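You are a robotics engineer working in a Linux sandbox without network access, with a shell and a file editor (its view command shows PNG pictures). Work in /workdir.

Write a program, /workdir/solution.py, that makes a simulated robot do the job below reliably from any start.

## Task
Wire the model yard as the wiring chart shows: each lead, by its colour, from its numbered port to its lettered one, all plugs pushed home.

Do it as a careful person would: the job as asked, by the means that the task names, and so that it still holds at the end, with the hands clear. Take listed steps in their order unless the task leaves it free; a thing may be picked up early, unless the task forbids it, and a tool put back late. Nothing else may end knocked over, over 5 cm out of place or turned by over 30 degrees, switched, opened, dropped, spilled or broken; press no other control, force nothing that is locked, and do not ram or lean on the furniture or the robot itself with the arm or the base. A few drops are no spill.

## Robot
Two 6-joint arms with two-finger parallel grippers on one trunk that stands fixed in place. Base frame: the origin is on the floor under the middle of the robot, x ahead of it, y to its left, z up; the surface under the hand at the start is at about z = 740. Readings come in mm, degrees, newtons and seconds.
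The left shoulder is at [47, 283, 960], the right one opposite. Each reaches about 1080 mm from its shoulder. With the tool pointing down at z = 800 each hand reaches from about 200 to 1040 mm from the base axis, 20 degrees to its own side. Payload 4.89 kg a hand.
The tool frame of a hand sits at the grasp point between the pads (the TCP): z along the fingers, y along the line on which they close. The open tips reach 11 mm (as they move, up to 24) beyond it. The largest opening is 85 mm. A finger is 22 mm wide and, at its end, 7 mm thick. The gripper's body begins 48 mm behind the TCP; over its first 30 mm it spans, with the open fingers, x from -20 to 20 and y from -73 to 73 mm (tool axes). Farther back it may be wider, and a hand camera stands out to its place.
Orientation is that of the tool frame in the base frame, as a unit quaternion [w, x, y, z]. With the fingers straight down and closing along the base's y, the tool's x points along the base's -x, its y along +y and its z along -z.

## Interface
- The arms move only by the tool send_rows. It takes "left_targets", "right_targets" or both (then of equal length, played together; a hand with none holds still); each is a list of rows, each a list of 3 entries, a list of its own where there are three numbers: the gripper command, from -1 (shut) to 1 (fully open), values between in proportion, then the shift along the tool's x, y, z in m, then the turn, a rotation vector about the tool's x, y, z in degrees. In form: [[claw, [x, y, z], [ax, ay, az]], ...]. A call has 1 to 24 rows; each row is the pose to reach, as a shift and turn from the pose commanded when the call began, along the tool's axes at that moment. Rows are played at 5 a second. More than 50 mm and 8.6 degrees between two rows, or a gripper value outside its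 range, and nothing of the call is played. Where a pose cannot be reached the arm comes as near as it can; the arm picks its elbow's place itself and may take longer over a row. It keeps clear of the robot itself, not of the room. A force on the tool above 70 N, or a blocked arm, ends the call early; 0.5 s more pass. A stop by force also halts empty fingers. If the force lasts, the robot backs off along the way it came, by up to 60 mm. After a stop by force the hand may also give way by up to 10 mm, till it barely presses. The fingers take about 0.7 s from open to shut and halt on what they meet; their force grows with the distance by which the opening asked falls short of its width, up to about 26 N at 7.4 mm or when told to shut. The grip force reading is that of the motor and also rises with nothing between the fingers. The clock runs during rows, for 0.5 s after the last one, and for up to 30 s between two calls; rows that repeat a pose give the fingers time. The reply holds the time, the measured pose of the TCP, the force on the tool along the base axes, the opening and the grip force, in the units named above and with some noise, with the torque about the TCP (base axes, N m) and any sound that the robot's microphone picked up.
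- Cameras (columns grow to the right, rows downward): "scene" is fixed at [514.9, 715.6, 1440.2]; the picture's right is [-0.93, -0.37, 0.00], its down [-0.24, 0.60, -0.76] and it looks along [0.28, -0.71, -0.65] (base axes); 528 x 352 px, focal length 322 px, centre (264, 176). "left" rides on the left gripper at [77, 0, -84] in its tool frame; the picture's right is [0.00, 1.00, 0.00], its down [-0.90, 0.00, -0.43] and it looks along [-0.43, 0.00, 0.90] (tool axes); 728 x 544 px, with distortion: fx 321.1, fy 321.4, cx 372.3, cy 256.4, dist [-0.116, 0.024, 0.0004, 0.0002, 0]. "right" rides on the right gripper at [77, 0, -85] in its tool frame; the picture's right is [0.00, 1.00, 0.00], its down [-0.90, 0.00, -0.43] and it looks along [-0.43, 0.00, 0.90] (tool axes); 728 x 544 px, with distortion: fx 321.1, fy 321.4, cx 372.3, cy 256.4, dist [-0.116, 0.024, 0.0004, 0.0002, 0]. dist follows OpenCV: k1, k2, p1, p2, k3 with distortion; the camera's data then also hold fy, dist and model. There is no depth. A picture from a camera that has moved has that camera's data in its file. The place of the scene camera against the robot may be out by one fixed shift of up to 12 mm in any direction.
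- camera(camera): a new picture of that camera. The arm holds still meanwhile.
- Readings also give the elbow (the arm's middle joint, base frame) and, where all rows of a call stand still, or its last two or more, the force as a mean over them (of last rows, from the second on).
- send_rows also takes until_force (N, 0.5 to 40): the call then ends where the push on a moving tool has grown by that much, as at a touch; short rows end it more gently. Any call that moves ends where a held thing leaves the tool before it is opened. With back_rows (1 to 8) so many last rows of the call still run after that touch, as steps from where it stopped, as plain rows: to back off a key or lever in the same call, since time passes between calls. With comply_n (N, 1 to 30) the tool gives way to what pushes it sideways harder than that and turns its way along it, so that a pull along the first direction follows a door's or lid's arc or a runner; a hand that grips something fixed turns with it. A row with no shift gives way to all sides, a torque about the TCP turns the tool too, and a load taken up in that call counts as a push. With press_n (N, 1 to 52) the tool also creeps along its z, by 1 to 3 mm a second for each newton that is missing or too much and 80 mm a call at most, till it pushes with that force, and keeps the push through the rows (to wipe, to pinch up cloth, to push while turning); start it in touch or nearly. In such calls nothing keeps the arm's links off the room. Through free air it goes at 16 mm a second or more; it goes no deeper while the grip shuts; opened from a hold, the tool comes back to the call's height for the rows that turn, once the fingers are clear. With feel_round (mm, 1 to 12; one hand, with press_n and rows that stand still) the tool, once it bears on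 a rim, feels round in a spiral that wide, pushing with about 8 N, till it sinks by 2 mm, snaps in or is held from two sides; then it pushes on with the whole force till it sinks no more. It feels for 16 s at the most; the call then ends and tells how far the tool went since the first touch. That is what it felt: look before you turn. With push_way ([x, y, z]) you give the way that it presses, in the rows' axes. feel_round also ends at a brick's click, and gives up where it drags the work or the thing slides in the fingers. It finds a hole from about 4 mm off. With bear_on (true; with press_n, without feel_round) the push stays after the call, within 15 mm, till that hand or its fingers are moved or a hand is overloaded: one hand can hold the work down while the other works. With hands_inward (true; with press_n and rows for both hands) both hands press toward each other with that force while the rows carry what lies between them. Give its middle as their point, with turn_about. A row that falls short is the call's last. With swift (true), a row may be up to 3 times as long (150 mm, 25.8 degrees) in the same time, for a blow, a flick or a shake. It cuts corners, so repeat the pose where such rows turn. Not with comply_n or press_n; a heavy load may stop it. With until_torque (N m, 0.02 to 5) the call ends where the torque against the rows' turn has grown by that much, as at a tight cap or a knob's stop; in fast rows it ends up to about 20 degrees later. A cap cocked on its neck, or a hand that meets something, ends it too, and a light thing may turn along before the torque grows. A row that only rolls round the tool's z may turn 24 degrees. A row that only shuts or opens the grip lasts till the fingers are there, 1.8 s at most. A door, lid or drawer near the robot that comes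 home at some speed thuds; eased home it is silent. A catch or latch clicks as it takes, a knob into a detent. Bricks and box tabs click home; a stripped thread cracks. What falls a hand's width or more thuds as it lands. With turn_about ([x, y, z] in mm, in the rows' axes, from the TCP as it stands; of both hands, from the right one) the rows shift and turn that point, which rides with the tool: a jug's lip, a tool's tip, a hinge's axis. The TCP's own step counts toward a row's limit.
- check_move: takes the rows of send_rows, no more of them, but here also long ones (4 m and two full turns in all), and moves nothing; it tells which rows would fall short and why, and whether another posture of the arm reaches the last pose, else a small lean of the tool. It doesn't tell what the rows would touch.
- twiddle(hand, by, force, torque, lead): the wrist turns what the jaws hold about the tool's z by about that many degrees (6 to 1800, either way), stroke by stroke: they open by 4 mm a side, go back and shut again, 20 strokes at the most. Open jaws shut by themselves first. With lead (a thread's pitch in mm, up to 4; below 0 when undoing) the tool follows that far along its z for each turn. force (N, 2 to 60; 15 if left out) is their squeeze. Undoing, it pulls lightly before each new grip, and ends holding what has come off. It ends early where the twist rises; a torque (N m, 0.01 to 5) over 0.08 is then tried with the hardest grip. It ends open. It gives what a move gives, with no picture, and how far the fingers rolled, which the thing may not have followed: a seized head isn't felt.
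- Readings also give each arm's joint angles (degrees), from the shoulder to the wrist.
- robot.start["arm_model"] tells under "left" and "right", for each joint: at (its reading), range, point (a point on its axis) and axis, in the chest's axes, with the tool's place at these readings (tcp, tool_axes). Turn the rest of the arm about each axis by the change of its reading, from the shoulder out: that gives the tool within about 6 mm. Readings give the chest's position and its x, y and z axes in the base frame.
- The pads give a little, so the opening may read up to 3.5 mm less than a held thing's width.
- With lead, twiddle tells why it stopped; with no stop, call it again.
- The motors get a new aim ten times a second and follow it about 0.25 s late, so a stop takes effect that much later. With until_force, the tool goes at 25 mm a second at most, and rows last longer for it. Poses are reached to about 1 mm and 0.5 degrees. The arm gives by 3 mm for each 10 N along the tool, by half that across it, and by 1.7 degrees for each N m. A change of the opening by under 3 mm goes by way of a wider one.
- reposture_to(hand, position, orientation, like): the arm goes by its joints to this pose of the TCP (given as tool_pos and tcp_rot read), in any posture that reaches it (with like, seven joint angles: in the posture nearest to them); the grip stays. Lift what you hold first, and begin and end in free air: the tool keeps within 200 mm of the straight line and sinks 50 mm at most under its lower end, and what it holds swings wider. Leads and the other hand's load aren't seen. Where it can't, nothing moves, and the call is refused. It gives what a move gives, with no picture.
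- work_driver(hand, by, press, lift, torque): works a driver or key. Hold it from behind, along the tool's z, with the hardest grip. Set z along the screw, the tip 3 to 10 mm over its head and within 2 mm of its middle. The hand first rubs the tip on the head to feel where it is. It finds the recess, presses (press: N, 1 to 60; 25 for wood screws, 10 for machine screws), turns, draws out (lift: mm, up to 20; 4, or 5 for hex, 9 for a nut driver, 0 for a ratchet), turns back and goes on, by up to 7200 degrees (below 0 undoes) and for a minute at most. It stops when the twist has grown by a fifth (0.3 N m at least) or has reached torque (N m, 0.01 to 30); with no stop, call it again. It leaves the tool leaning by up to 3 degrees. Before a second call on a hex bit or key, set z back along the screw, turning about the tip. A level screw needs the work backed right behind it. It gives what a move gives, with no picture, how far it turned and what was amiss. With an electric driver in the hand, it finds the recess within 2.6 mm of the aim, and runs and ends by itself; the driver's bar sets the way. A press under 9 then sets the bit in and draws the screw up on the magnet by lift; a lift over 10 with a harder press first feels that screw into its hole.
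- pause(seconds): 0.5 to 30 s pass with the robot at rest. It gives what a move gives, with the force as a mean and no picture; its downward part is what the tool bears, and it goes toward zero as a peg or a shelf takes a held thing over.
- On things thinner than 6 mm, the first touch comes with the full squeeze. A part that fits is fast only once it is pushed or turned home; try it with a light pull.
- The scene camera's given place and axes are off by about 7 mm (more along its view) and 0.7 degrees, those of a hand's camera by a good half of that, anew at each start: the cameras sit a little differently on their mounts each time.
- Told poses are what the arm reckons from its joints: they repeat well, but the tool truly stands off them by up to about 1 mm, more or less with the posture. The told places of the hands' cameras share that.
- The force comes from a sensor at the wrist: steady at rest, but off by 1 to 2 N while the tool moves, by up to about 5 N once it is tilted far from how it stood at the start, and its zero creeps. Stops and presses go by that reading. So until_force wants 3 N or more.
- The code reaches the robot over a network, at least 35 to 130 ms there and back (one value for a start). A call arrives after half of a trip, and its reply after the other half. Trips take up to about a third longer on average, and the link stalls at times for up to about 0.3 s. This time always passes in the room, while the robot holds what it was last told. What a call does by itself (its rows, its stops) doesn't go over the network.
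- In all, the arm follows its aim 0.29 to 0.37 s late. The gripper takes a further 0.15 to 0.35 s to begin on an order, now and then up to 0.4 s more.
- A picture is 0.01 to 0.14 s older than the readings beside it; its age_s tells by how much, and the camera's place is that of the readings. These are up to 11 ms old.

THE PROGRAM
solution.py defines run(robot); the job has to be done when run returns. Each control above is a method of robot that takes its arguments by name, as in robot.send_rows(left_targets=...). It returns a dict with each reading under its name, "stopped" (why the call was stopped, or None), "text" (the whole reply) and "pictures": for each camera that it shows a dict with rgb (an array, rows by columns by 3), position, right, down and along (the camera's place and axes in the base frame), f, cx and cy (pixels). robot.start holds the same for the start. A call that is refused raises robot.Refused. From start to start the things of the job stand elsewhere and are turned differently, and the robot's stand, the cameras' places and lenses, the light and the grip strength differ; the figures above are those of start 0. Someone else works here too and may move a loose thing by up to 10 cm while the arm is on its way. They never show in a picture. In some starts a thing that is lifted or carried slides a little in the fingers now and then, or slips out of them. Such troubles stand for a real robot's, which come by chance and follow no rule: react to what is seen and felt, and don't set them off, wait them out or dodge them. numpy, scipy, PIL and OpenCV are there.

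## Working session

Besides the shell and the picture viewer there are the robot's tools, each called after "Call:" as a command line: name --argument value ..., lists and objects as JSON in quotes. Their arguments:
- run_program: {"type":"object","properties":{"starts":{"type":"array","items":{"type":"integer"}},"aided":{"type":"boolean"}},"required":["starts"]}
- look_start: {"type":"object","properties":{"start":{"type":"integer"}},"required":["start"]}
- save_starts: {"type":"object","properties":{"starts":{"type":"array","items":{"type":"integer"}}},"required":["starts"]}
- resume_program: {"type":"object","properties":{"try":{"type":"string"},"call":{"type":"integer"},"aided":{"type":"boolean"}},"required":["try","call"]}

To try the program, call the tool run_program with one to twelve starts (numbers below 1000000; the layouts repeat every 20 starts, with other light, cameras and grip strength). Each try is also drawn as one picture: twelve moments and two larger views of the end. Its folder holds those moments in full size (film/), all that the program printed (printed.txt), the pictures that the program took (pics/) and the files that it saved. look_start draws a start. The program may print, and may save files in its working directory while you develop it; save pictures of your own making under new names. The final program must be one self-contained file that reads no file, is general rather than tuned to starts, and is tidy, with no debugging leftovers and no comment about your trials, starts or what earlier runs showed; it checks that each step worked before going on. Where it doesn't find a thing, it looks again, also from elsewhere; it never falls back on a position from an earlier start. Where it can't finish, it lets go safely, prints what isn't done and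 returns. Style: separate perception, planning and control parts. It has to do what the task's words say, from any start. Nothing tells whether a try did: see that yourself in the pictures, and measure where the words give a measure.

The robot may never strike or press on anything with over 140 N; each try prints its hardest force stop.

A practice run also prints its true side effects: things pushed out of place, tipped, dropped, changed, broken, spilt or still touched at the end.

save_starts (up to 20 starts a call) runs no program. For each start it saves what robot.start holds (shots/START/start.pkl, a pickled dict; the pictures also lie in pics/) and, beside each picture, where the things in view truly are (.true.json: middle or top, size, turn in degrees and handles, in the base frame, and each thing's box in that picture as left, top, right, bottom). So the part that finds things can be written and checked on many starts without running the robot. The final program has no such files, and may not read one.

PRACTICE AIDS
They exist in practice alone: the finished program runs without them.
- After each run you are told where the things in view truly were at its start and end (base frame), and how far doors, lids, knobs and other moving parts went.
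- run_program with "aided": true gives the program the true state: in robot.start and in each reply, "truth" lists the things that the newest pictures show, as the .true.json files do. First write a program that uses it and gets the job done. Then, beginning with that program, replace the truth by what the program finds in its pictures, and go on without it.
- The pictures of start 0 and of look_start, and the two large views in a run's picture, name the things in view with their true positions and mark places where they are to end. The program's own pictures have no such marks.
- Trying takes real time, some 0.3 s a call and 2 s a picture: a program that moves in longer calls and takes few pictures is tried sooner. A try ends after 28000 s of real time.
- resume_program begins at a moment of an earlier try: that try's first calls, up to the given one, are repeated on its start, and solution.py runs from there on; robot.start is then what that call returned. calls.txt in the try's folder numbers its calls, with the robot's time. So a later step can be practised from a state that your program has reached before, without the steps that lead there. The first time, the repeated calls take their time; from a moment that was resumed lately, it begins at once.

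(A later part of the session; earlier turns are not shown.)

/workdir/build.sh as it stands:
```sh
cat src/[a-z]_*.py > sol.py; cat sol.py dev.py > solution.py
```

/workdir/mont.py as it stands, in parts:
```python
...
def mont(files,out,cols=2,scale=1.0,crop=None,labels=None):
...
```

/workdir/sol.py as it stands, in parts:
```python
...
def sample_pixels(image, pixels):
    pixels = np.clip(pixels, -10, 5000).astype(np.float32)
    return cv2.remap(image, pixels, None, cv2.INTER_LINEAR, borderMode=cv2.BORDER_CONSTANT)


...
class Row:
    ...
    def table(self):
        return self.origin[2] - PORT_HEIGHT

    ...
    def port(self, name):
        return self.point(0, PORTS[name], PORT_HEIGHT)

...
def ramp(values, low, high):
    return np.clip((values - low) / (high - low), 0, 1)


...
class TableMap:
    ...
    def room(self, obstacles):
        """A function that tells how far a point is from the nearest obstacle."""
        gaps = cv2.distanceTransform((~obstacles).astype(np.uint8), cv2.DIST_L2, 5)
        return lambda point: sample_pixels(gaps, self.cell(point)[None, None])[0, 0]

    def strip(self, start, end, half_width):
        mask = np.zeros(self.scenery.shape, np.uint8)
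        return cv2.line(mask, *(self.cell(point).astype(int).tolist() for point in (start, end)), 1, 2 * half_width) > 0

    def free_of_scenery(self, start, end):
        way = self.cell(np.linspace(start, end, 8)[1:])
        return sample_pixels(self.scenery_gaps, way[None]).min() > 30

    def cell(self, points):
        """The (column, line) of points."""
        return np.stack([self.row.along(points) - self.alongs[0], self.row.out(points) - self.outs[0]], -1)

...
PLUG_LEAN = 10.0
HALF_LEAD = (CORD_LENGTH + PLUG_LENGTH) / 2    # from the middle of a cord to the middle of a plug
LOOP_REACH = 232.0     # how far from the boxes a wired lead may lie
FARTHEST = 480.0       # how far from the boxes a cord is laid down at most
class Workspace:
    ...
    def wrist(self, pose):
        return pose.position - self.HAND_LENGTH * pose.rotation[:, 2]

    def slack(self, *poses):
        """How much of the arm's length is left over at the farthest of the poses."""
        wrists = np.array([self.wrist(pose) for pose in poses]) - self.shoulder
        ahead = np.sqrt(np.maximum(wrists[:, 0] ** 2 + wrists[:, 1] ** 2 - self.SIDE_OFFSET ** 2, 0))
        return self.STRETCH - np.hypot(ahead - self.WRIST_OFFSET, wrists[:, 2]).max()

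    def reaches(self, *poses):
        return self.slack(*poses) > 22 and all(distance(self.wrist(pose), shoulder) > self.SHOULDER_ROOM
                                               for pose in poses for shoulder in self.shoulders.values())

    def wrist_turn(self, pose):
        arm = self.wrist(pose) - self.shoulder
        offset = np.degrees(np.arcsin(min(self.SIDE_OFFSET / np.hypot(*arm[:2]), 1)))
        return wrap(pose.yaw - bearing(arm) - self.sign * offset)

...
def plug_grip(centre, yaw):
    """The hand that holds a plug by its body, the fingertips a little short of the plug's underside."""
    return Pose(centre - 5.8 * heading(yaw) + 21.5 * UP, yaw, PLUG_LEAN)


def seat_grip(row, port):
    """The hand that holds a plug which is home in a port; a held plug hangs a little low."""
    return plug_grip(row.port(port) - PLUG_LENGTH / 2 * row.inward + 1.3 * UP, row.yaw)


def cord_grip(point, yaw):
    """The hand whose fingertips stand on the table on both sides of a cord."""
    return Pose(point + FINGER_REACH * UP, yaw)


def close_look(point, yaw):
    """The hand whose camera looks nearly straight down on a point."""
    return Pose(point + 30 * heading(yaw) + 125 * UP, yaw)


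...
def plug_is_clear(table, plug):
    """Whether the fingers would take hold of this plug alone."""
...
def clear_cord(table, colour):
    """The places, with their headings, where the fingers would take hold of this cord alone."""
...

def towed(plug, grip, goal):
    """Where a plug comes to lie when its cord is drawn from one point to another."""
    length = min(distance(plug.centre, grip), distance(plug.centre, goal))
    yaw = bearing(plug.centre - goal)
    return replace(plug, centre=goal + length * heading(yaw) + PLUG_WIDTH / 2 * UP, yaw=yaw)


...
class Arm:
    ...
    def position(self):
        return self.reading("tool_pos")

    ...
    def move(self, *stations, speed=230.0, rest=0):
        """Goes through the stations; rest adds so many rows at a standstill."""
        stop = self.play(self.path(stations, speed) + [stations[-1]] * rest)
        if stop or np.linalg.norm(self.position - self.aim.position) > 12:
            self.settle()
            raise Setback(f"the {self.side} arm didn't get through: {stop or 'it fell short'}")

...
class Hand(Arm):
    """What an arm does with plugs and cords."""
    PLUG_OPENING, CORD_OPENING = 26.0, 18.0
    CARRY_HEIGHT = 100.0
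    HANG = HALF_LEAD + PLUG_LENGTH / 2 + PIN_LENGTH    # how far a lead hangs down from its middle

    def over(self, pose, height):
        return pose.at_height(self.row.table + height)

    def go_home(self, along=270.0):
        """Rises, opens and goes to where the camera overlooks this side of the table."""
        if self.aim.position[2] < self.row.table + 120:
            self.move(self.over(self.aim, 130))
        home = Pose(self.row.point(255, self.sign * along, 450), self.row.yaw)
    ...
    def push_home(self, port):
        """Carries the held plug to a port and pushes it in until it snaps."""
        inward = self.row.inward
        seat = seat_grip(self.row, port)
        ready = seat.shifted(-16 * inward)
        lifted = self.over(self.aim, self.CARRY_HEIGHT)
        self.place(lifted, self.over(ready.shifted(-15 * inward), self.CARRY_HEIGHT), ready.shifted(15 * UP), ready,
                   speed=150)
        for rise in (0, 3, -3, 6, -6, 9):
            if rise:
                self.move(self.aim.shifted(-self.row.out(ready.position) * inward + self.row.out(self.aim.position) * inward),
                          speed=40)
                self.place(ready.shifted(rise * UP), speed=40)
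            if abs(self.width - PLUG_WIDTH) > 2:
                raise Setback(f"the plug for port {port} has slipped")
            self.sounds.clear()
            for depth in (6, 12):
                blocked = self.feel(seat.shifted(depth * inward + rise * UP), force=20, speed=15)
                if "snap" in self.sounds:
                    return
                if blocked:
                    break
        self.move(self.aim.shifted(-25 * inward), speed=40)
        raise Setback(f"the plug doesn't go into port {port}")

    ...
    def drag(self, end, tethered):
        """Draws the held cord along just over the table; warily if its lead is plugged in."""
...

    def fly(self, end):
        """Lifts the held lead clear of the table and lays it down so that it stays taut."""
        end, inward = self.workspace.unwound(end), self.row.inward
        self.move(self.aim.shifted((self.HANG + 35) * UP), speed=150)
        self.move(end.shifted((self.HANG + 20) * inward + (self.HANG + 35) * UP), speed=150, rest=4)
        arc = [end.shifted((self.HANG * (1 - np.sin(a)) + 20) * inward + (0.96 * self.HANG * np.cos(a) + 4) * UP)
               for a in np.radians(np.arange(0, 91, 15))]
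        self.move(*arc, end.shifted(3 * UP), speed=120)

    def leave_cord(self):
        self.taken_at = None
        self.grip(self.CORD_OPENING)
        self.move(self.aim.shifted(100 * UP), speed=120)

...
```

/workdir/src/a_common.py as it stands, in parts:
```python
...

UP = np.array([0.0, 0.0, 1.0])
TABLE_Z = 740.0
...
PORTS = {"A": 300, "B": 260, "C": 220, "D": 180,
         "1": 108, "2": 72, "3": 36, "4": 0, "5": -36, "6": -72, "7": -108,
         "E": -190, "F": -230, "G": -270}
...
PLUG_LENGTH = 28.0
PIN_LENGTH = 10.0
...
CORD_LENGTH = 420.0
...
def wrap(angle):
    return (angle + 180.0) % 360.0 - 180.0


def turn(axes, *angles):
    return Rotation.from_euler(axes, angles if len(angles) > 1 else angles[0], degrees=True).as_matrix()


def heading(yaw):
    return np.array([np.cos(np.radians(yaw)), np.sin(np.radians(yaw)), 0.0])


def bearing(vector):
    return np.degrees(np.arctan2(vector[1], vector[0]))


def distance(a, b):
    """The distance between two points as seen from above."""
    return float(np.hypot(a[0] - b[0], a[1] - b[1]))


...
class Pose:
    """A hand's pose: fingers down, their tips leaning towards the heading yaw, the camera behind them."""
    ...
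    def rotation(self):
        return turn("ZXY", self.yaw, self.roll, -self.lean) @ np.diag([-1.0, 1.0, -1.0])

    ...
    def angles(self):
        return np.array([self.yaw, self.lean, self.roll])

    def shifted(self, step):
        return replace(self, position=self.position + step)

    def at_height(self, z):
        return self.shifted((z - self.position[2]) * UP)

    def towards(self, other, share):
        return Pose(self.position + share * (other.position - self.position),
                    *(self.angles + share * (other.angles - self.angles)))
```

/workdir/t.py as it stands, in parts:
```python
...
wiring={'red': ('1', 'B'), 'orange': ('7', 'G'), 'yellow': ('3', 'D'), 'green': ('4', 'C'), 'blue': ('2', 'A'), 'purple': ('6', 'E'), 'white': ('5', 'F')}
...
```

```bash
cd /workdir && cat src/p_job.py dev.py rep.py dbg.py mont.py t.py
```

```text
# ======================================================================================
# The job
# ======================================================================================

# Views of the ports that calibrate the left hand's camera; the right hand takes their mirror images.
# Each is (place along the row, distance, yaw, lean, roll). The last one faces the labels.
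CALIBRATION_VIEWS = ((130, 300, 0, 15, 0), (130, 250, -40, 28, 0), (160, 230, 0, 30, 20),
                     (150, 250, 35, 28, 0), (100, 230, 0, 30, -20), (60, 250, 0, 42, 0))
CAMERA_PLACE, CAMERA_SIGHT = np.array([77.0, 0.0, -84.0]), unit([-0.35, 0.0, 0.94])


class Job:
    MOST_STEPS = 36

    def __init__(self, robot):
        self.robot = robot
        self.hands = {side: Hand(robot, side) for side in ("left", "right")}
        self.labels = {}
        self.wiring = None
        self.memory = Memory()
        self.row = None

    def survey(self):
        for hand in self.hands.values():
            hand.move(Pose(np.array([500.0, hand.sign * 230, 1000]), 0, 15), rest=1)
        self.row = find_row([hand.look() for hand in self.hands.values()])
        for hand in self.hands.values():
            hand.row = self.row
        self.hands["right"].go_home(400)
        for hand in self.hands.values():
            self.calibrate_camera(hand)
            if self.wiring is None and len(self.labels) == len(PORTS):
                hand.move(Pose(self.row.point(130, hand.sign * 30, 280), self.row.yaw, 80), rest=1)
                self.wiring = read_chart(hand.look(), hand.row, self.labels)
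            hand.go_home(400 if hand.side == "left" else 270)
        rows = [hand.row for hand in self.hands.values()]
        self.row = Row(np.mean([row.origin for row in rows], axis=0), np.mean([row.yaw for row in rows]))

    def calibrate_camera(self, hand):
        pictures = []
        for along, reach, yaw, lean, roll in CALIBRATION_VIEWS:
            pose = Pose(self.row.point(0, hand.sign * along, 30), self.row.yaw + hand.sign * yaw, lean, hand.sign * roll)
            hand.move(pose.shifted(-pose.rotation @ (CAMERA_PLACE + reach * CAMERA_SIGHT)), rest=2)
            pictures.append(hand.look().picture)
        hand.mount, hand.row, misfit = calibrate(pictures, self.row)
        for name, along in PORTS.items():
            if hand.sign * along >= 0:
                self.labels[name] = port_label(View(pictures[-1], hand.mount), hand.row, name)

    def overview(self):
        for hand in sorted(self.hands.values(), key=lambda hand: hand.aim.position[2]):
            hand.go_home()
        return TableMap([hand.look() for hand in self.hands.values()], self.row, self.memory.filled)

    def make_room(self, side, *points):
        other = self.hands["right" if side == "left" else "left"]
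        farthest = max(other.sign * self.row.along(point) for point in points)
        if farthest > -50:
            other.go_home(min(farthest + 340, 480 if other.side == "right" else 620))

    def inspect(self):
        """Looks at the ports from close by and forgets the plugs that are no longer in them."""
        for hand in self.hands.values():
            hand.go_home()
        for hand in self.hands.values():
            hand.move(Pose(self.row.point(10, hand.sign * 150, 200), self.row.yaw), rest=1)
            table = TableMap([hand.look()], hand.row, outs=(0, 150), alongs=(-340, 340), height=PORT_HEIGHT + 3)
            for port, colour in list(self.memory.filled.items()):
                if hand.sign * (PORTS[port] + 1) > 0 and not table.holds(port, colour):
                    print(f"the {colour} plug has come out of port {port}")
                    del self.memory.filled[port]
            hand.go_home()

    def carry_out(self, step):
        hand, memory = self.hands[step.side], self.memory
        if isinstance(step, PlugIn):
            self.make_room(step.side, step.plug.centre, self.row.port(step.port))
            hand.pick_plug(step.plug, memory.filled)
            hand.push_home(step.port)
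            memory.filled[step.port] = step.colour
            memory.shifts[step.colour] = 0
            hand.leave_plug()
        else:
            self.make_room(step.side, step.grip.position, step.end.position)
            hand.pick_cord(step.colour, step.grip, memory.filled)
            memory.shifts[step.colour] += 1
            if step.by_air:
                hand.fly(step.end)
            else:
                hand.drag(step.end, tethered=step.colour in memory.filled.values())
            hand.leave_cord()

    def wire(self):
        workspaces = {side: hand.workspace for side, hand in self.hands.items()}
        for _ in range(self.MOST_STEPS):
            step = Planner(self.overview(), self.wiring, workspaces, self.memory).next_step()
            if step is None:
                break
            try:
                self.carry_out(step)
            except Setback as setback:
                print(setback)
                place = step.plug.centre if isinstance(step, PlugIn) else step.grip.position
                self.memory.failures.append((step.colour, place))
                self.hands[step.side].back_out()
        self.inspect()


def run(robot):
    job = Job(robot)
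    job.survey()
    job.wire()
    print("filled", len(job.memory.filled))


# ---- development hooks ----
import pickle as _pickle
_LOG=open('log.txt','w')
def log(*a): print(*a,file=_LOG,flush=True)
_N=[0]
_BGR={'red':(0,0,255),'orange':(0,130,255),'yellow':(0,230,230),'green':(0,200,0),'blue':(255,80,0),'purple':(220,0,160),'white':(255,255,255)}
def _draw(m,plugs=(),marks=()):
    a=np.clip(m.image*140,0,255).astype('u1')[...,::-1].copy()
    for p in plugs:
        h,l=heading(p.yaw),heading(p.yaw+90)
        q=m.cell(np.array([p.centre+h*u+l*v for u,v in[(-16,-9),(14,-9),(26,0),(14,9),(-16,9)]]))
        cv2.polylines(a,[np.round(q*16).astype('i4')],True,(255,255,0) if plug_is_clear(m,p) else (0,0,0),1,cv2.LINE_AA,4)
    for pt,yaw in marks:
        q=m.cell(np.array([pt+heading(yaw+90)*15,pt-heading(yaw+90)*15]))
        cv2.polylines(a,[np.round(q*16).astype('i4')],False,(255,0,255),3,cv2.LINE_AA,4)
    return a[:,::-1].copy()
_ns=Planner.next_step
def _next(self):
    s=_ns(self);_N[0]+=1;r=self.row
    def oa(p): return f'({r.out(p):.0f},{r.along(p):.0f})'
    if s is None: d='None';marks=[]
    elif isinstance(s,PlugIn): d=f'PlugIn {s.side} {s.plug.colour} {oa(s.plug.centre)} yaw {s.plug.yaw:.0f} -> {s.port}';marks=[(s.plug.centre,s.plug.yaw),(r.port(s.port),0)]
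    else: d=f'{type(s).__name__} {s.side} {s.colour} {oa(s.grip.position)} yaw {s.grip.yaw:.0f} {"AIR" if s.by_air else "drag"} c {s.cost:.1f} -> {oa(s.end.position)} yaw {s.end.yaw:.0f}';marks=[(s.grip.position,s.grip.yaw),(s.end.position,s.end.yaw)]
    log('STEP',_N[0],d)
    im=_draw(self.table,[p for v in self.plugs.values() for p in v],marks)
    cv2.putText(im,f'{_N[0]} {d}',(10,595),0,1.0,(255,255,255),2);cv2.imwrite(f'map{_N[0]:02d}.jpg',im)
    return s
Planner.next_step=_next
_take=Arm.take
def _t(self,reply):
    _take(self,reply);h=self.side;self.robot_calls=getattr(self,'robot_calls',0)
    _C[0]+=1
    heard=[l for l in reply['text'].splitlines() if l.startswith('heard')]
    if reply['stopped'] or heard or self.opening==0: log('  ',_C[0],h,reply['t'],reply[h+'_tool_pos'],'F',reply[h+'_ft_force'],'w',reply[h+'_width'],'TOUCH' if 'as was asked' in (reply['stopped'] or '') else reply['stopped'],heard)
Arm.take=_t
_C=[0]
_look=Arm.look
def _l(self):
    _C[0]+=1;return _look(self)
Arm.look=_l
_sv=Job.survey
def _s(self):
    _sv(self)
    _pickle.dump({s:(h.mount,h.row.origin,h.row.yaw) for s,h in self.hands.items()},open('cal.pkl','wb'))
    log(self.wiring,[(h.mount.round(1),h.row.origin.round(1),round(h.row.yaw,2)) for h in self.hands.values()])
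Job.survey=_s
_si=Setback.__init__
def _i(self,*a): _si(self,*a);log('SETBACK',*a)
Setback.__init__=_i
_run=run
def run(robot):
    import traceback
    try: _run(robot)
    except Exception: log(traceback.format_exc());print(traceback.format_exc()[-600:])
import pickle,glob,numpy as np
from sol import *
from cam import load
class Run:
    def __init__(s,name):
        s.d='runs/'+name; c=pickle.load(open(s.d+'/cal.pkl','rb'))
        s.mount={k:v[0] for k,v in c.items()}; s.rows={k:Row(v[1],v[2]) for k,v in c.items()}
        s.row=Row(np.mean([r.origin for r in s.rows.values()],0),np.mean([r.yaw for r in s.rows.values()]))
        s.files=sorted(glob.glob(s.d+'/pics/*_left.png')+glob.glob(s.d+'/pics/*_right.png'),key=lambda f:int(f.split('/')[-1].split('_')[0]))
        import json
        s.h=[json.load(open(f[:-3]+'json'))['position'][2]-740 for f in s.files]
    def view(s,f): return View(load(f),s.mount['left' if 'left' in f else 'right'])
    def overviews(s):
        o=[f for f,h in zip(s.files,s.h) if h>480][0:]
        return [(a,b) for a,b in zip(o,o[1:]) if 'left' in a and 'right' in b and not a.split('/')[-1].startswith('000')]
    def closeups(s): return [f for f,h in zip(s.files,s.h) if 205<h<220]
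import cv2,numpy as np
BGR={'red':(0,0,255),'orange':(0,130,255),'yellow':(0,230,230),'green':(0,200,0),'blue':(255,80,0),'purple':(220,0,160),'white':(255,255,255)}
def draw(m,plugs=(),marks=()):
    from sol import heading
    a=np.clip(m.image*140,0,255).astype('u1')[...,::-1].copy()
    b=np.zeros(a.shape,'f4')
    for c,e in m.evidence.items(): b+=e[...,None]*np.array(BGR[c])
    b[m.scenery]=60; b=np.clip(b,0,255).astype('u1')
    for im in(a,b):
      for p in plugs:
        h,l=heading(p.yaw),heading(p.yaw+90)
        q=m.cell(np.array([p.centre+h*u+l*v for u,v in[(-14,-7),(14,-7),(24,0),(14,7),(-14,7)]]))
        cv2.polylines(im,[np.round(q*16).astype('i4')],True,(255,255,0),1,cv2.LINE_AA,4)
      for pt,yaw in marks:
        q=m.cell(np.array([pt+heading(yaw+90)*15,pt-heading(yaw+90)*15]))
        cv2.polylines(im,[np.round(q*16).astype('i4')],False,(255,0,255),2,cv2.LINE_AA,4)
    return a[:,::-1].copy(),b[:,::-1].copy()
import cv2,numpy as np,sys
def mont(files,out,cols=2,scale=1.0,crop=None,labels=None):
    ims=[]
    for i,f in enumerate(files):
        im=cv2.imread(f) if isinstance(f,str) else f
        if crop: im=im[crop[1]:crop[3],crop[0]:crop[2]]
        im=cv2.resize(im,None,fx=scale,fy=scale,interpolation=cv2.INTER_CUBIC if scale>1 else cv2.INTER_AREA)
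        if labels: cv2.putText(im,str(labels[i]),(4,16),0,0.55,(255,0,255),2)
        ims.append(im)
    h=max(i.shape[0] for i in ims);w=max(i.shape[1] for i in ims)
    rows=(len(ims)+cols-1)//cols
    M=np.zeros((rows*h,cols*w,3),np.uint8)
    for k,im in enumerate(ims):
        M[k//cols*h:k//cols*h+im.shape[0],k%cols*w:k%cols*w+im.shape[1]]=im
    cv2.imwrite(out,M)
from rep import *
import time,sys
st=pickle.load(open('shots/0/start.pkl','rb'))
W={s:Workspace(st,s) for s in('left','right')}
wiring={'red': ('1', 'B'), 'orange': ('7', 'G'), 'yellow': ('3', 'D'), 'green': ('4', 'C'), 'blue': ('2', 'A'), 'purple': ('6', 'E'), 'white': ('5', 'F')}
for n in ('006_start41','006_start42','006_start57','006_start59'):
    r=Run(n); a,b=r.overviews()[0]; t0=time.time()
    m=TableMap([r.view(a),r.view(b)],r.row)
    p=Planner(m,wiring,W,Memory()); s=p.next_step()
    oa=lambda p:f'({r.row.out(p):.0f},{r.row.along(p):.0f})'
    print(n,type(s).__name__,s.colour,round(time.time()-t0,1),{c:[plug_is_clear(m,q) for q in v] for c,v in p.plugs.items()})
    for c in COLOURS:
        t0=time.time();s=p.best_shift(c); print('   ',c,s and (s.side,oa(s.grip.position),oa(s.end.position),round(s.grip.yaw),round(s.end.yaw),s.by_air,round(float(s.cost),1)),round(time.time()-t0,1))
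```

```bash
cd /workdir && ls runs runs/006_start41 | head -80 && sh build.sh && python t.py
```

```text
runs:
002_start0
003_start0
003_start10
003_start15
003_start7
004_start0
005_start21
005_start22
005_start24
005_start25
005_start30
005_start36
005_start37
005_start39
006_start41
006_start42
006_start57
006_start59

runs/006_start41:
cal.pkl
calls.txt
film
film.png
log.txt
map01.jpg
map02.jpg
map03.jpg
map04.jpg
map05.jpg
map06.jpg
map07.jpg
map08.jpg
map09.jpg
map10.jpg
map11.jpg
map12.jpg
map13.jpg
map14.jpg
map15.jpg
map16.jpg
map17.jpg
map18.jpg
map19.jpg
map20.jpg
map21.jpg
map22.jpg
map23.jpg
map24.jpg
map25.jpg
map26.jpg
map27.jpg
map28.jpg
map29.jpg
map30.jpg
pics
printed.txt
solution.py
006_start41 Shift orange 6.2 {'red': [np.True_, np.True_], 'orange': [np.True_, np.True_], 'yellow': [np.True_, np.True_], 'green': [np.False_, np.False_], 'blue': [np.False_, np.False_], 'purple': [np.True_, np.True_], 'white': [np.True_, np.True_]}
    red ('left', '(182,-102)', '(359,128)', 22, -41, False, 6.1) 0.0
    orange ('left', '(108,61)', '(321,147)', 346, 334, False, 5.7) 0.0
    yellow ('right', '(291,-313)', '(472,140)', 100, 90, True, 3.9) 1.5
    green ('left', '(353,-33)', '(472,140)', 287, 270, True, 3.9) 1.8
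    blue ('left', '(358,244)', '(472,140)', 278, 270, True, 5.2) 1.4
    purple ('left', '(110,259)', '(320,89)', 327, 375, False, 5.9) 1.6
    white ('right', '(195,-227)', '(431,-97)', 4, -20, False, 5.1) 1.0
006_start42 Shift orange 6.0 {'red': [np.False_, np.True_], 'orange': [np.True_, np.True_], 'yellow': [np.True_, np.False_], 'green': [np.True_, np.True_], 'blue': [np.True_, np.True_], 'purple': [np.True_, np.False_], 'white': [np.True_, np.True_]}
    red ('right', '(175,-102)', '(310,132)', 342, 305, False, 4.5) 0.0
    orange ('right', '(111,-34)', '(378,-192)', 18, 30, False, 4.3) 0.0
    yellow ('right', '(213,-273)', '(472,100)', 59, 90, True, 4.2) 1.0
    green ('left', '(314,187)', '(472,100)', 257, 270, True, 3.2) 1.7
    blue ('left', '(318,232)', '(368,229)', 298, 294, False, 0.3) 1.5
    purple ('left', '(86,170)', '(334,20)', 328, 377, False, 6.9) 1.0
    white ('right', '(256,-157)', '(472,-180)', 79, 90, True, 1.3) 1.9
006_start57 Shift purple 3.8 {'red': [np.True_, np.True_], 'orange': [np.False_, np.True_], 'yellow': [np.True_, np.True_], 'green': [np.False_, np.False_], 'blue': [np.True_, np.True_], 'purple': [np.True_, np.True_], 'white': [np.True_, np.True_]}
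    red ('right', '(227,-63)', '(273,-45)', 13, 1, False, 5.3) 1.8
    orange ('right', '(102,-18)', '(391,-34)', 346, 359, False, 5.2) 1.7
    yellow ('right', '(213,-427)', '(472,120)', 117, 90, True, 4.2) 1.2
    green ('left', '(344,43)', '(461,264)', 278, 246, False, 5.2) 0.2
    blue ('left', '(149,247)', '(388,120)', 31, 31, False, 1.2) 1.5
    purple ('left', '(153,272)', '(345,83)', 343, 388, False, 6.4) 0.0
    white ('right', '(211,-214)', '(330,-265)', 341, 371, False, 4.0) 1.7
006_start59 Shift purple 6.0 {'red': [np.False_, np.True_], 'orange': [np.True_, np.True_], 'yellow': [np.True_, np.True_], 'green': [np.True_, np.True_], 'blue': [np.True_, np.True_], 'purple': [np.True_, np.True_], 'white': [np.True_, np.False_]}
    red ('right', '(179,-139)', '(399,18)', 352, 328, False, 6.1) 1.8
    orange ('right', '(285,-91)', '(372,-24)', 345, 325, False, 2.6) 0.0
    yellow ('right', '(124,-407)', '(310,-159)', 8, -42, False, 5.4) 1.1
    green ('left', '(298,65)', '(459,10)', 283, 287, False, 3.8) 2.1
    blue ('left', '(248,322)', '(326,276)', 330, 364, False, 1.0) 1.2
    purple ('right', '(348,127)', '(472,-240)', 115, 90, True, 1.5) 0.0
    white ('right', '(225,-155)', '(470,-203)', 337, 348, False, 5.3) 0.4
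```

```bash
cd /workdir && python -c "
from mont import mont
mont([f'runs/006_start{k}/map01.jpg' for k in (41,42,57,59)],'v/a.png',2,0.7)
"; cat runs/006_start57/log.txt | grep -v '^   ' | head -50
```

```text
{'red': ('1', 'B'), 'orange': ('7', 'G'), 'yellow': ('3', 'D'), 'green': ('4', 'C'), 'blue': ('2', 'A'), 'purple': ('6', 'E'), 'white': ('5', 'F')} [(array([ 4.1,  0.3,  3.8,  0.1,  0. , -0.3]), array([ 7.890e+02, -3.000e-01,  7.724e+02]), np.float64(0.14)), (array([ 3.7, -0.7,  0.4,  0.2, -0.3,  0.4]), array([ 7.895e+02, -3.000e-01,  7.740e+02]), np.float64(-0.04))]
STEP 1 LayOut left blue (256,222) yaw 318 hang 258 -> (472,160) yaw 290
STEP 2 LayOut right purple (303,233) yaw 85 hang 278 -> (472,-280) yaw 93
STEP 3 PlugIn left red (127,-103) yaw 18 -> 1
STEP 4 LayOut left green (343,69) yaw 270 hang 255 -> (472,260) yaw 279
STEP 5 PlugIn left red (345,19) yaw -140 -> B
STEP 6 PlugIn left blue (267,124) yaw 4 -> 2
STEP 7 PlugIn left blue (258,198) yaw 80 -> A
STEP 8 LayOut right orange (257,59) yaw 73 hang 249 -> (472,-40) yaw 89
STEP 9 PlugIn left green (281,292) yaw -22 -> C
STEP 10 PlugIn left green (250,209) yaw -84 -> 4
STEP 11 PlugIn right white (145,-241) yaw -24 -> F
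STEP 12 PlugIn right white (124,-192) yaw -16 -> 5
STEP 13 PlugIn right orange (257,-9) yaw 2 -> 7
STEP 14 PlugIn right orange (263,-132) yaw -92 -> G
STEP 15 LayOut right yellow (214,-426) yaw 115 hang 250 -> (472,40) yaw 96
STEP 16 PlugIn left yellow (259,6) yaw 2 -> 3
STEP 17 PlugIn left yellow (254,90) yaw 74 -> D
STEP 18 LayOut right purple (485,-300) yaw 83 hang 380 -> (472,-40) yaw 81
STEP 19 LayOut right purple (268,-198) yaw 39 hang 249 -> (472,-40) yaw 1
SETBACK the purple cord can't be taken where it was
STEP 20 LayOut right purple (260,-142) yaw 46 hang 321 -> (472,-40) yaw 15
SETBACK the right arm didn't get through: stopped in row 24 (right hand): the force on the tool passed its limit at 70 N (the readings are from after the stop); the commanded pose is now the measured one
STEP 21 LayOut right purple (110,-141) yaw 56 hang 380 -> (472,-40) yaw -22
SETBACK the purple cord can't be taken where it was
STEP 22 LayOut right purple (207,-86) yaw 63 hang 380 -> (472,-40) yaw 32
SETBACK the right arm didn't get through: stopped in row 3 (right hand): the force on the tool passed its limit at 70 N (the readings are from after the stop); the commanded pose is now the measured one
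STEP 23 LayOut right purple (477,67) yaw 21 hang 376 -> (472,-40) yaw 104
SETBACK the purple cord can't be taken where it was
STEP 24 LayOut right purple (475,68) yaw 19 hang 376 -> (472,-40) yaw 103
SETBACK the right arm didn't get through: stopped in row 3 (right hand): the force on the tool passed its limit at 70 N (the readings are from after the stop); the commanded pose is now the measured one
STEP 25 LayOut left purple (486,90) yaw 335 hang 356 -> (472,-40) yaw 420
STEP 26 LayOut right purple (336,-120) yaw 24 hang 357 -> (472,-40) yaw -84
STEP 27 PlugIn right purple (332,-13) yaw 30 -> 6
STEP 28 PlugIn right purple (362,-87) yaw -126 -> E
STEP 29 None
```

View /workdir/v/a.png

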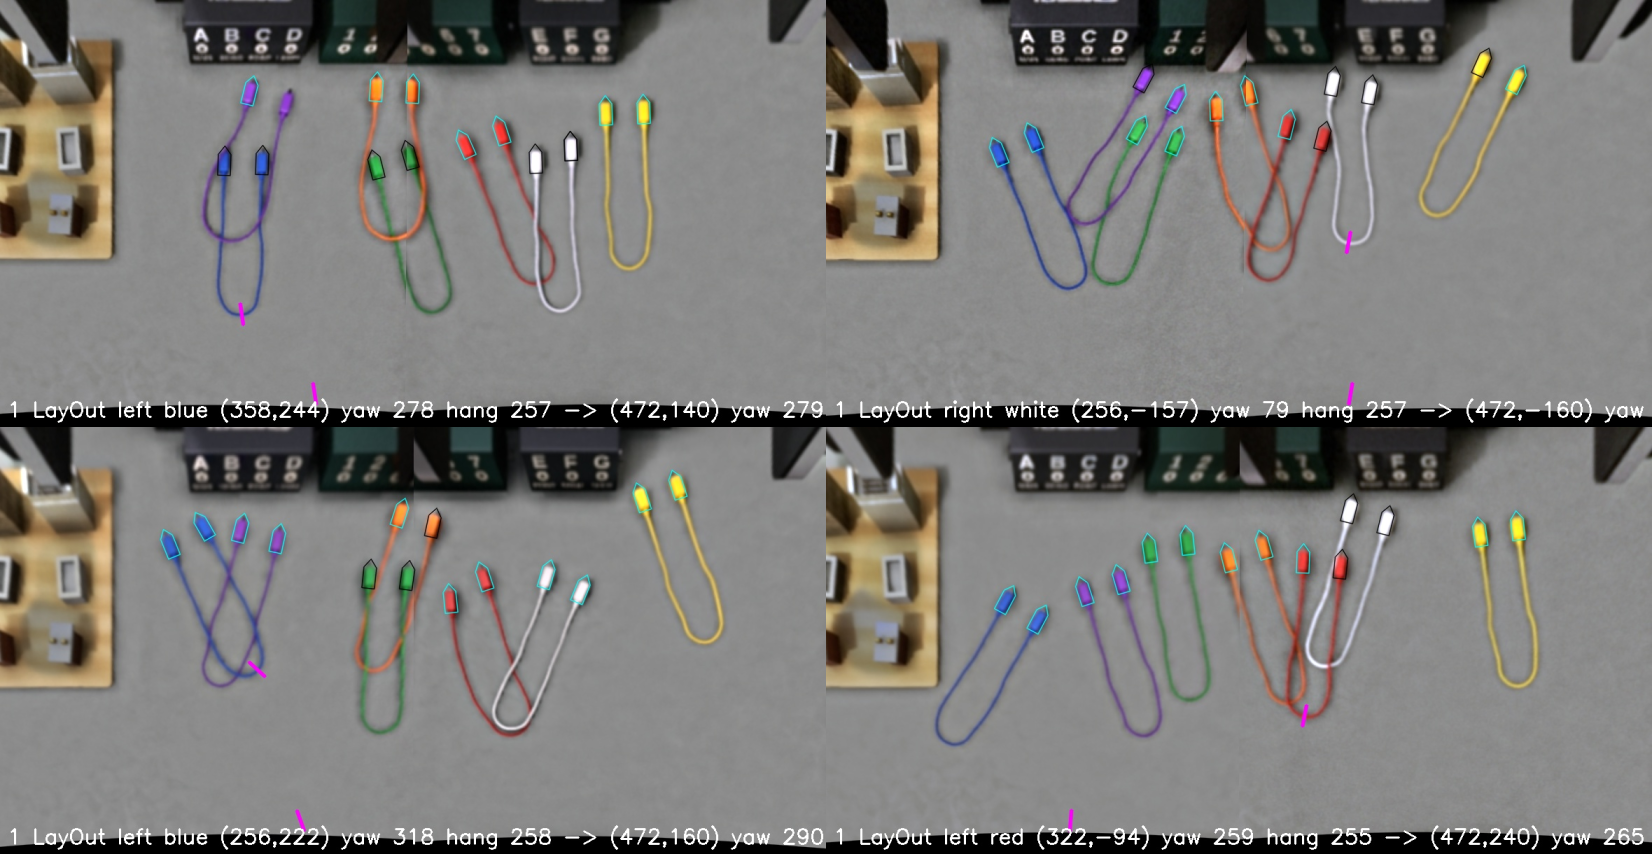

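View /workdir/start0/pics/000_scene.png

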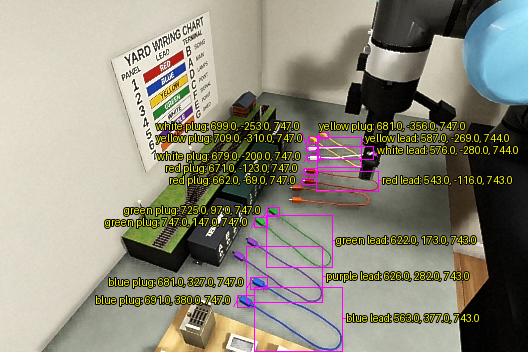

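```bash
cd /workdir && mkdir -p old && cp -r src old/src_flights && python - <<'E'
import re
p='src/a_common.py'; s=open(p).read()
s=s.replace('''def turn(axes, *angles):
    return Rotation.from_euler(axes, angles if len(angles) > 1 else angles[0], degrees=True).as_matrix()
''','''def turn(axis, angle):
    return cv2.Rodrigues(np.radians(angle) * axis)[0]
''')
s=s.replace('UP = np.array([0.0, 0.0, 1.0])','AHEAD, LEFT, UP = np.eye(3)')
s=s.replace('''turn("ZXY", self.yaw, self.roll, -self.lean) @ np.diag([-1.0, 1.0, -1.0])''','''turn(UP, self.yaw) @ turn(AHEAD, self.roll) @ turn(LEFT, 180 - self.lean)''')
open(p,'w').write(s)

p='src/h_plan.py'; s=open(p).read()
a=s.index('def towed(')
s=s[:a]+'''def towed(plug, start, goal):
    """Where a plug comes to lie when its taut cord is drawn straight from one point to another."""
    length, way = distance(plug.centre, start), bearing(start - goal)
    half_angle = np.radians(wrap(bearing(plug.centre - start) - way)) / 2
    yaw = way + 2 * np.degrees(np.arctan(np.tan(half_angle) * np.exp(-distance(start, goal) / length)))
    return replace(plug, centre=goal + length * heading(yaw) + (plug.centre[2] - goal[2]) * UP, yaw=wrap(yaw))


def trailed(plug, port):
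    """Where a plug comes to lie when the other plug of its lead is carried to a port."""
    if distance(plug.centre, port) < LEAD_REACH:
        return plug
    yaw = bearing(plug.centre - port)
    return replace(plug, centre=port + LEAD_REACH * heading(yaw) + (plug.centre[2] - port[2]) * UP, yaw=yaw)


@dataclass
class PlugIn:
    """Take a plug from the table and push it into a port."""
    side: str
    plug: Plug
    port: str
    cost: float = 0.0

    @property
    def colour(self):
        return self.plug.colour


@dataclass
class Drag:
    """Take a lead by its cord and draw it over the table to a better place."""
    side: str
    colour: str
    grip: Pose
    end: Pose
    cost: float


class Memory:
    """What has been done and tried so far."""

    def __init__(self):
        self.filled = {}
        self.drags = Counter()
        self.failures = []

    def failed_at(self, colour, point):
        return sum(c == colour and distance(p, point) < 12 for c, p in self.failures)


class Planner:
    """Chooses the next step from a map of the table.

    A wired lead loops over the table in front of its ports, so other leads' plugs are drawn away from
    there first. Costs count roughly in extra steps.
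    """
    BURYING_COST = 4.0

    def __init__(self, table, wiring, workspaces, memory):
        self.table, self.row, self.wiring = table, table.row, wiring
        self.workspaces, self.memory = workspaces, memory
        self.open_ports = {colour: sorted(set(ports) - set(memory.filled), key=PORTS.get)
                           for colour, ports in wiring.items() if set(ports) - set(memory.filled)}
        self.plugs = {colour: table.plugs(colour)[:len(ports)] for colour, ports in self.open_ports.items()}
        self.seats = {port: seat_grip(self.row, port) for port in PORTS}
        self.best_drags = {}

    def next_step(self):
        for colour in filter(self.started, self.open_ports):
            step = self.plug_in(colour)
            if step:
                return step
        plans = [plan for plan in map(self.plan, self.open_ports) if plan]
        return min(plans, key=lambda plan: plan[0])[1] if plans else None

    def plan(self, colour):
        """The cost of getting a lead wired, and the first step to that end."""
        step = self.plug_in(colour) or min(filter(None, (self.best_drag(colour), self.lone_plug_in(colour))),
                                           key=lambda step: step.cost, default=None)
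        if step is None:
            return None
        drags = [self.best_drag(other) for other in self.under_loop(colour)]
        clearing = [drag for drag in drags if drag and drag.cost < self.BURYING_COST]
        cost = step.cost + sum(drag.cost for drag in clearing) + self.BURYING_COST * (len(drags) - len(clearing))
        return cost - 3 * self.started(colour), min(clearing, key=lambda drag: drag.cost, default=step)

    def started(self, colour):
        return len(self.open_ports[colour]) == 1

    def depth_in_loop(self, colour, point):
        """How far a point lies within the wedge that a lead will cover once it is wired."""
        first, second = (PORTS[port] for port in self.wiring[colour])
        out = self.row.out(point)
        half_width = abs(first - second) / 2 * np.interp(out, (70, LOOP_REACH), (1, 0)) + 42
        return min(LOOP_REACH - out, half_width - abs(self.row.along(point) - (first + second) / 2))

    def under_loop(self, colour):
        """The other leads with a plug where this one will lie."""
        return [other for other, plugs in self.plugs.items()
                if not (other == colour or self.started(colour) or self.started(other))
                and any(self.depth_in_loop(colour, plug.centre) > 0 for plug in plugs)]

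    # -- plugging in

    def side_for(self, plug, port):
        """The arm that best reaches both a plug and a port, if any does."""
        poses = self.seats[port], plug_grip(plug.centre, plug.yaw), close_look(plug.centre, plug.yaw)
        sides = [side for side, workspace in self.workspaces.items() if workspace.reaches(*poses)]
        return max(sides, key=lambda side: self.workspaces[side].slack(*poses), default=None)

    def can_take(self, plug):
        return plug_is_clear(self.table, plug) and self.memory.failed_at(plug.colour, plug.centre) < 2

    def route(self, colour, plugs):
        """The first step in plugging these plugs in without crossing the lead, if the arms reach all of it."""
        ports = self.open_ports[colour]
        if len(plugs) < len(ports):
            return None
        left = heading(bearing(sum(heading(plug.yaw) for plug in plugs) + 0.7 * self.row.inward) + 90)
        pairs = list(zip(sorted(plugs, key=lambda plug: plug.centre @ left), ports))
        if sum(PORTS[port] - self.row.along(plug.centre) for plug, port in pairs) > 0:
            pairs.reverse()
        (plug, port), *rest = pairs
        side = self.side_for(plug, port)
        if side and all(self.side_for(trailed(other, self.row.port(port)), other_port) for other, other_port in rest):
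            return PlugIn(side, plug, port, max(distance(p.centre, self.row.port(port)) for p in plugs) / 600)
        return None

    def plug_in(self, colour):
        """The next plug of a lead, provided that the lead can be finished from where it lies."""
        return self.route(colour, self.plugs[colour]) if all(map(self.can_take, self.plugs[colour])) else None

    def lone_plug_in(self, colour):
        """Any plug of a lead that can be plugged in, whatever becomes of the other."""
        steps = [PlugIn(self.side_for(plug, port), plug, port, 5 + distance(plug.centre, self.row.port(port)) / 200)
                 for plug in filter(self.can_take, self.plugs[colour]) for port in self.open_ports[colour]]
        return min((step for step in steps if step.side), key=lambda step: step.cost, default=None)

    # -- dragging

    def best_drag(self, colour):
        if colour not in self.best_drags:
            options = sorted(self.drag_options(colour), key=lambda option: option[0])
            self.best_drags[colour] = next(filter(None, (self.with_arm(colour, *option) for option in options)), None)
        return self.best_drags[colour]

    def with_arm(self, colour, cost, place, goal, swing):
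        """The drag with the arm and the way round of the hand that suit it best."""
        point, yaw = place
        choices = []
        for side, workspace in self.workspaces.items():
            for way in (yaw, yaw + 180):
                grip, end = cord_grip(point, way), cord_grip(goal, way + swing)
                turns = np.array([workspace.wrist_turn(grip), workspace.wrist_turn(end)])
                if (workspace.reaches(end, grip, grip.towards(end, 0.5), close_look(point, way))
                        and max(*np.abs(turns), np.ptp(turns)) < workspace.WRIST_RANGE):
                    strain = np.abs(turns).sum() - workspace.sign * (self.row.along(point) + self.row.along(goal))
                    choices.append((strain, Drag(side, colour, grip, end, cost + self.memory.drags[colour])))
        return min(choices, key=lambda choice: choice[0])[1] if choices else None

    def drag_options(self, colour):
        """Ways to drag a lead, as (cost, place on the cord, its goal, swing of the hand)."""
        plugs = self.plugs[colour]
        places = [place for place in clear_cord(self.table, colour) if not self.memory.failed_at(colour, place[0])]
        if not places:
            return []
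        clutter = self.table.clutter(colour) > 0.5
        options = []
        if len(plugs) == 2:
            bend = max(places, key=lambda place: min(distance(place[0], plug.centre) for plug in plugs))
            off_middle = max(BEND_TO_PLUG - min(distance(bend[0], plug.centre) for plug in plugs), 0)
            options += self.drags(colour, bend, plugs, self.table.room(clutter), 1 + off_middle / 35)
        for plug in plugs:
            behind = [place for place in places if 50 < distance(place[0], plug.centre) < 130
                      and abs(wrap(bearing(plug.centre - place[0]) - plug.yaw)) < 20]
            if behind and (self.started(colour) or not self.can_take(plug)):
                place = min(behind, key=lambda place: abs(distance(place[0], plug.centre) - 70))
                rest = (self.table.evidence[colour] > 0.5) & ~self.table.strip(plug.centre, place[0], 24)
                options += self.drags(colour, place, [plug], self.table.room(clutter | rest), 2.5)
        place = max(places, key=lambda place: self.row.out(place[0]))
        return options + self.drags(colour, place, [], self.table.room(clutter), 6.0)

    def drags(self, colour, place, plugs, room, base_cost):
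        """Ways to draw a place on the cord over the table, with these plugs in tow."""
        point = place[0]
        behind = np.mean([plug.centre for plug in plugs], axis=0) if plugs else self.row.point(0, self.row.along(point))
        kept = [plug for plug in self.plugs[colour] if plugs and not any(plug is other for other in plugs)]
        base_cost += 3 * sum(not self.can_take(plug) for plug in kept)
        anchors = [plug.centre for plug in kept] + [self.row.port(port) for port in self.wiring[colour]
                                                    if port in self.memory.filled]
        tether = CORD_LENGTH + 15 - 1.15 * distance(point, behind) if plugs else 230
        options = []
        for out in np.arange(FARTHEST, min(self.row.out(point) + 20, 240), -20):
            for along in np.arange(-420, 421, 20):
                goal = self.row.point(out, along)
                swerve = wrap(bearing(point - goal) - bearing(behind - point))
                if (abs(swerve) < 110 and 50 < distance(point, goal) < 520 and self.table.free_of_scenery(point, goal)
                        and all(distance(goal, anchor) < max(tether, distance(point, anchor)) for anchor in anchors)):
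                    moved, swing = self.outcome(plugs, point, goal)
                    cost = base_cost + distance(point, goal) / 600 + (swerve / 90) ** 2
                    for start, end in [(point, goal)] + [(a.centre, b.centre) for a, b in zip(plugs, moved)]:
                        cost += 0.7 * np.mean(room(np.linspace(start, end, 9)[1:]) < 16)
                    options.append((cost + self.trouble(colour, moved, kept, room), place, goal, swing))
        return options

    @staticmethod
    def outcome(plugs, point, goal):
        """Where a drag leaves the plugs that are in tow, and by how much the hand swings to lead them."""
        if not plugs:
            return [], 0.0
        middle = replace(plugs[0], centre=np.mean([plug.centre for plug in plugs], axis=0))
        moved = towed(middle, point, goal)
        swing = wrap(moved.yaw - bearing(middle.centre - point))
        return [replace(moved, centre=moved.centre + turn(UP, swing) @ (plug.centre - middle.centre))
                for plug in plugs], swing

    def trouble(self, colour, moved, kept, room):
        """How badly the plugs of a lead would lie after a drag."""
        if not moved:
            return 0.0
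        cost = 2 * np.sum(1 - ramp(room(np.array([plug.centre for plug in moved])), 20, 48))
        step = self.route(colour, moved + kept)
        cost += step.cost if step else 2.0 + 3 * self.started(colour)
        if not self.started(colour):
            depths = [self.depth_in_loop(other, plug.centre) for other in self.open_ports if other != colour
                      for plug in moved + kept]
            cost += np.interp(max(depths, default=-99), (-25, -5), (0, 3))
        return cost
'''
s=s.replace('''HALF_LEAD = (CORD_LENGTH + PLUG_LENGTH) / 2    # from the middle of a cord to the middle of a plug
''','''BEND_TO_PLUG = 212.0   # from the bend of a doubled lead to the middle of either plug
LEAD_REACH = 410.0     # how far from a port the other plug of its lead can lie
''')
s=s.replace('''        return self.slack(*poses) > 22 and all(distance(self.wrist(pose), shoulder) > self.SHOULDER_ROOM
                                               for pose in poses for shoulder in self.shoulders.values())
''','''        return all(self.slack(pose) > 22 and all(distance(self.wrist(pose), shoulder) > self.SHOULDER_ROOM
                                                 for shoulder in self.shoulders.values()) for pose in poses)
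''')
open(p,'w').write(s)

p='src/e_leads.py'; s=open(p).read()
s=s.replace('''"""A function that tells how far a point is from the nearest obstacle."""''','''"""A function that tells how far points are from the nearest obstacle."""''')
s=s.replace("return lambda point: sample_pixels(gaps, self.cell(point)[None, None])[0, 0]","return lambda points: sample_pixels(gaps, self.cell(points)[None])[0]")
open(p,'w').write(s)

p='src/n_skills.py'; s=open(p).read()
a=s.index('    def fly('); b=s.index('    def leave_cord')
s=s[:a]+s[b:]
s=s.replace("    HANG = HALF_LEAD + PLUG_LENGTH / 2 + PIN_LENGTH    # how far a lead hangs down from its middle\n","")
s=s.replace('''                self.move(self.aim.shifted(-self.row.out(ready.position) * inward + self.row.out(self.aim.position) * inward),
                          speed=40)
                self.place(ready.shifted(rise * UP), speed=40)
''','''                self.place(ready.at_height(self.aim.position[2]), ready.shifted(rise * UP), speed=40)
''')
open(p,'w').write(s)

p='src/p_job.py'; s=open(p).read()
s=s.replace('memory.shifts','memory.drags')
s=s.replace('''            if step.by_air:
                hand.fly(step.end)
            else:
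                hand.drag(step.end, tethered=step.colour in memory.filled.values())
''','''            hand.drag(step.end, tethered=step.colour in memory.filled.values())
''')
open(p,'w').write(s)
s=open('dev.py').read().replace(''' {"AIR" if s.by_air else "drag"} c''',''' c''')
open('dev.py','w').write(s)
s=open('t.py').read().replace('best_shift','best_drag').replace('s.by_air,','').replace(",{c:[plug_is_clear(m,q) for q in v] for c,v in p.plugs.items()}",",{c:(lambda q:q and round(float(q[0]),1))(p.plan(c)) for c in p.plugs}")
open('t.py','w').write(s)
E
sh build.sh && python -c "
from sol import *
p=Pose(np.zeros(3),33,12,-20)
print(np.abs(p.rotation-Rotation.from_euler('ZXY',[33,-20,-12],degrees=True).as_matrix()@np.diag([-1,1,-1])).max())
" && python t.py
```

```text
3.3306690738754696e-16
006_start41 Drag blue 7.3 {'red': 6.5, 'orange': 10.6, 'yellow': 9.1, 'green': 8.3, 'blue': 8.5, 'purple': 8.7, 'white': 7.0}
    red ('right', '(296,-199)', '(480,-60)', 345, 304, 4.0) 0.0
    orange ('left', '(242,53)', '(460,180)', 55, 39, 2.7) 0.0
    yellow ('right', '(291,-313)', '(400,-320)', 280, 281, 2.1) 0.0
    green ('right', '(353,-33)', '(480,-140)', 107, 120, 2.5) 0.0
    blue ('left', '(358,244)', '(480,80)', 278, 310, 2.7) 0.0
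    purple ('left', '(252,250)', '(460,20)', 286, 331, 3.1) 0.0
    white ('left', '(352,-216)', '(440,260)', 285, 213, 4.1) 0.0
006_start42 Drag white 6.5 {'red': 8.6, 'orange': 5.3, 'yellow': 11.7, 'green': 6.8, 'blue': 9.3, 'purple': 8.4, 'white': 5.9}
    red ('left', '(307,-32)', '(480,140)', 247, 228, 2.7) 0.0
    orange ('right', '(263,-54)', '(480,-360)', 289, 320, 2.9) 0.0
    yellow ('right', '(213,-273)', '(480,-0)', 59, 43, 2.9) 0.0
    green ('left', '(314,187)', '(480,140)', 257, 275, 2.3) 0.0
    blue ('left', '(318,232)', '(480,300)', 298, 273, 2.2) 0.5
    purple ('left', '(228,217)', '(480,-40)', 275, 333, 3.6) 0.0
    white ('right', '(256,-157)', '(480,-240)', 79, 93, 2.1) 0.0
006_start57 Drag purple 6.1 {'red': 6.0, 'orange': 10.6, 'yellow': 9.6, 'green': 8.7, 'blue': 3.4, 'purple': 10.4, 'white': 7.5}
    red ('right', '(288,-159)', '(440,-360)', 25, 44, 4.2) 0.0
    orange ('left', '(253,43)', '(440,300)', 301, 269, 3.1) 0.0
    yellow ('right', '(213,-427)', '(280,-420)', 297, 291, 2.2) 0.4
    green ('left', '(344,43)', '(480,260)', 278, 241, 2.6) 0.0
    blue ('left', '(256,222)', '(480,40)', 318, 326, 2.4) 0.0
    purple ('left', '(276,283)', '(480,20)', 249, 301, 2.9) 0.0
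    white ('right', '(303,-119)', '(440,-320)', 341, 397, 3.5) 0.0
006_start59 Drag green 6.0 {'red': 8.0, 'orange': 6.9, 'yellow': 8.7, 'green': 5.9, 'blue': 5.1, 'purple': 10.2, 'white': 9.5}
    red ('right', '(322,-94)', '(480,-260)', 79, 112, 3.4) 0.0
    orange ('right', '(285,-91)', '(380,-400)', 345, 384, 3.1) 0.0
    yellow ('right', '(277,-406)', '(340,-420)', 289, 290, 2.1) 0.6
    green ('left', '(298,65)', '(480,-40)', 283, 296, 2.1) 0.0
    blue ('left', '(357,421)', '(380,360)', 52, 70, 2.9) 0.3
    purple ('left', '(348,127)', '(480,160)', 295, 281, 2.5) 0.0
    white ('right', '(225,-155)', '(440,-300)', 337, 369, 3.0) 0.0
```

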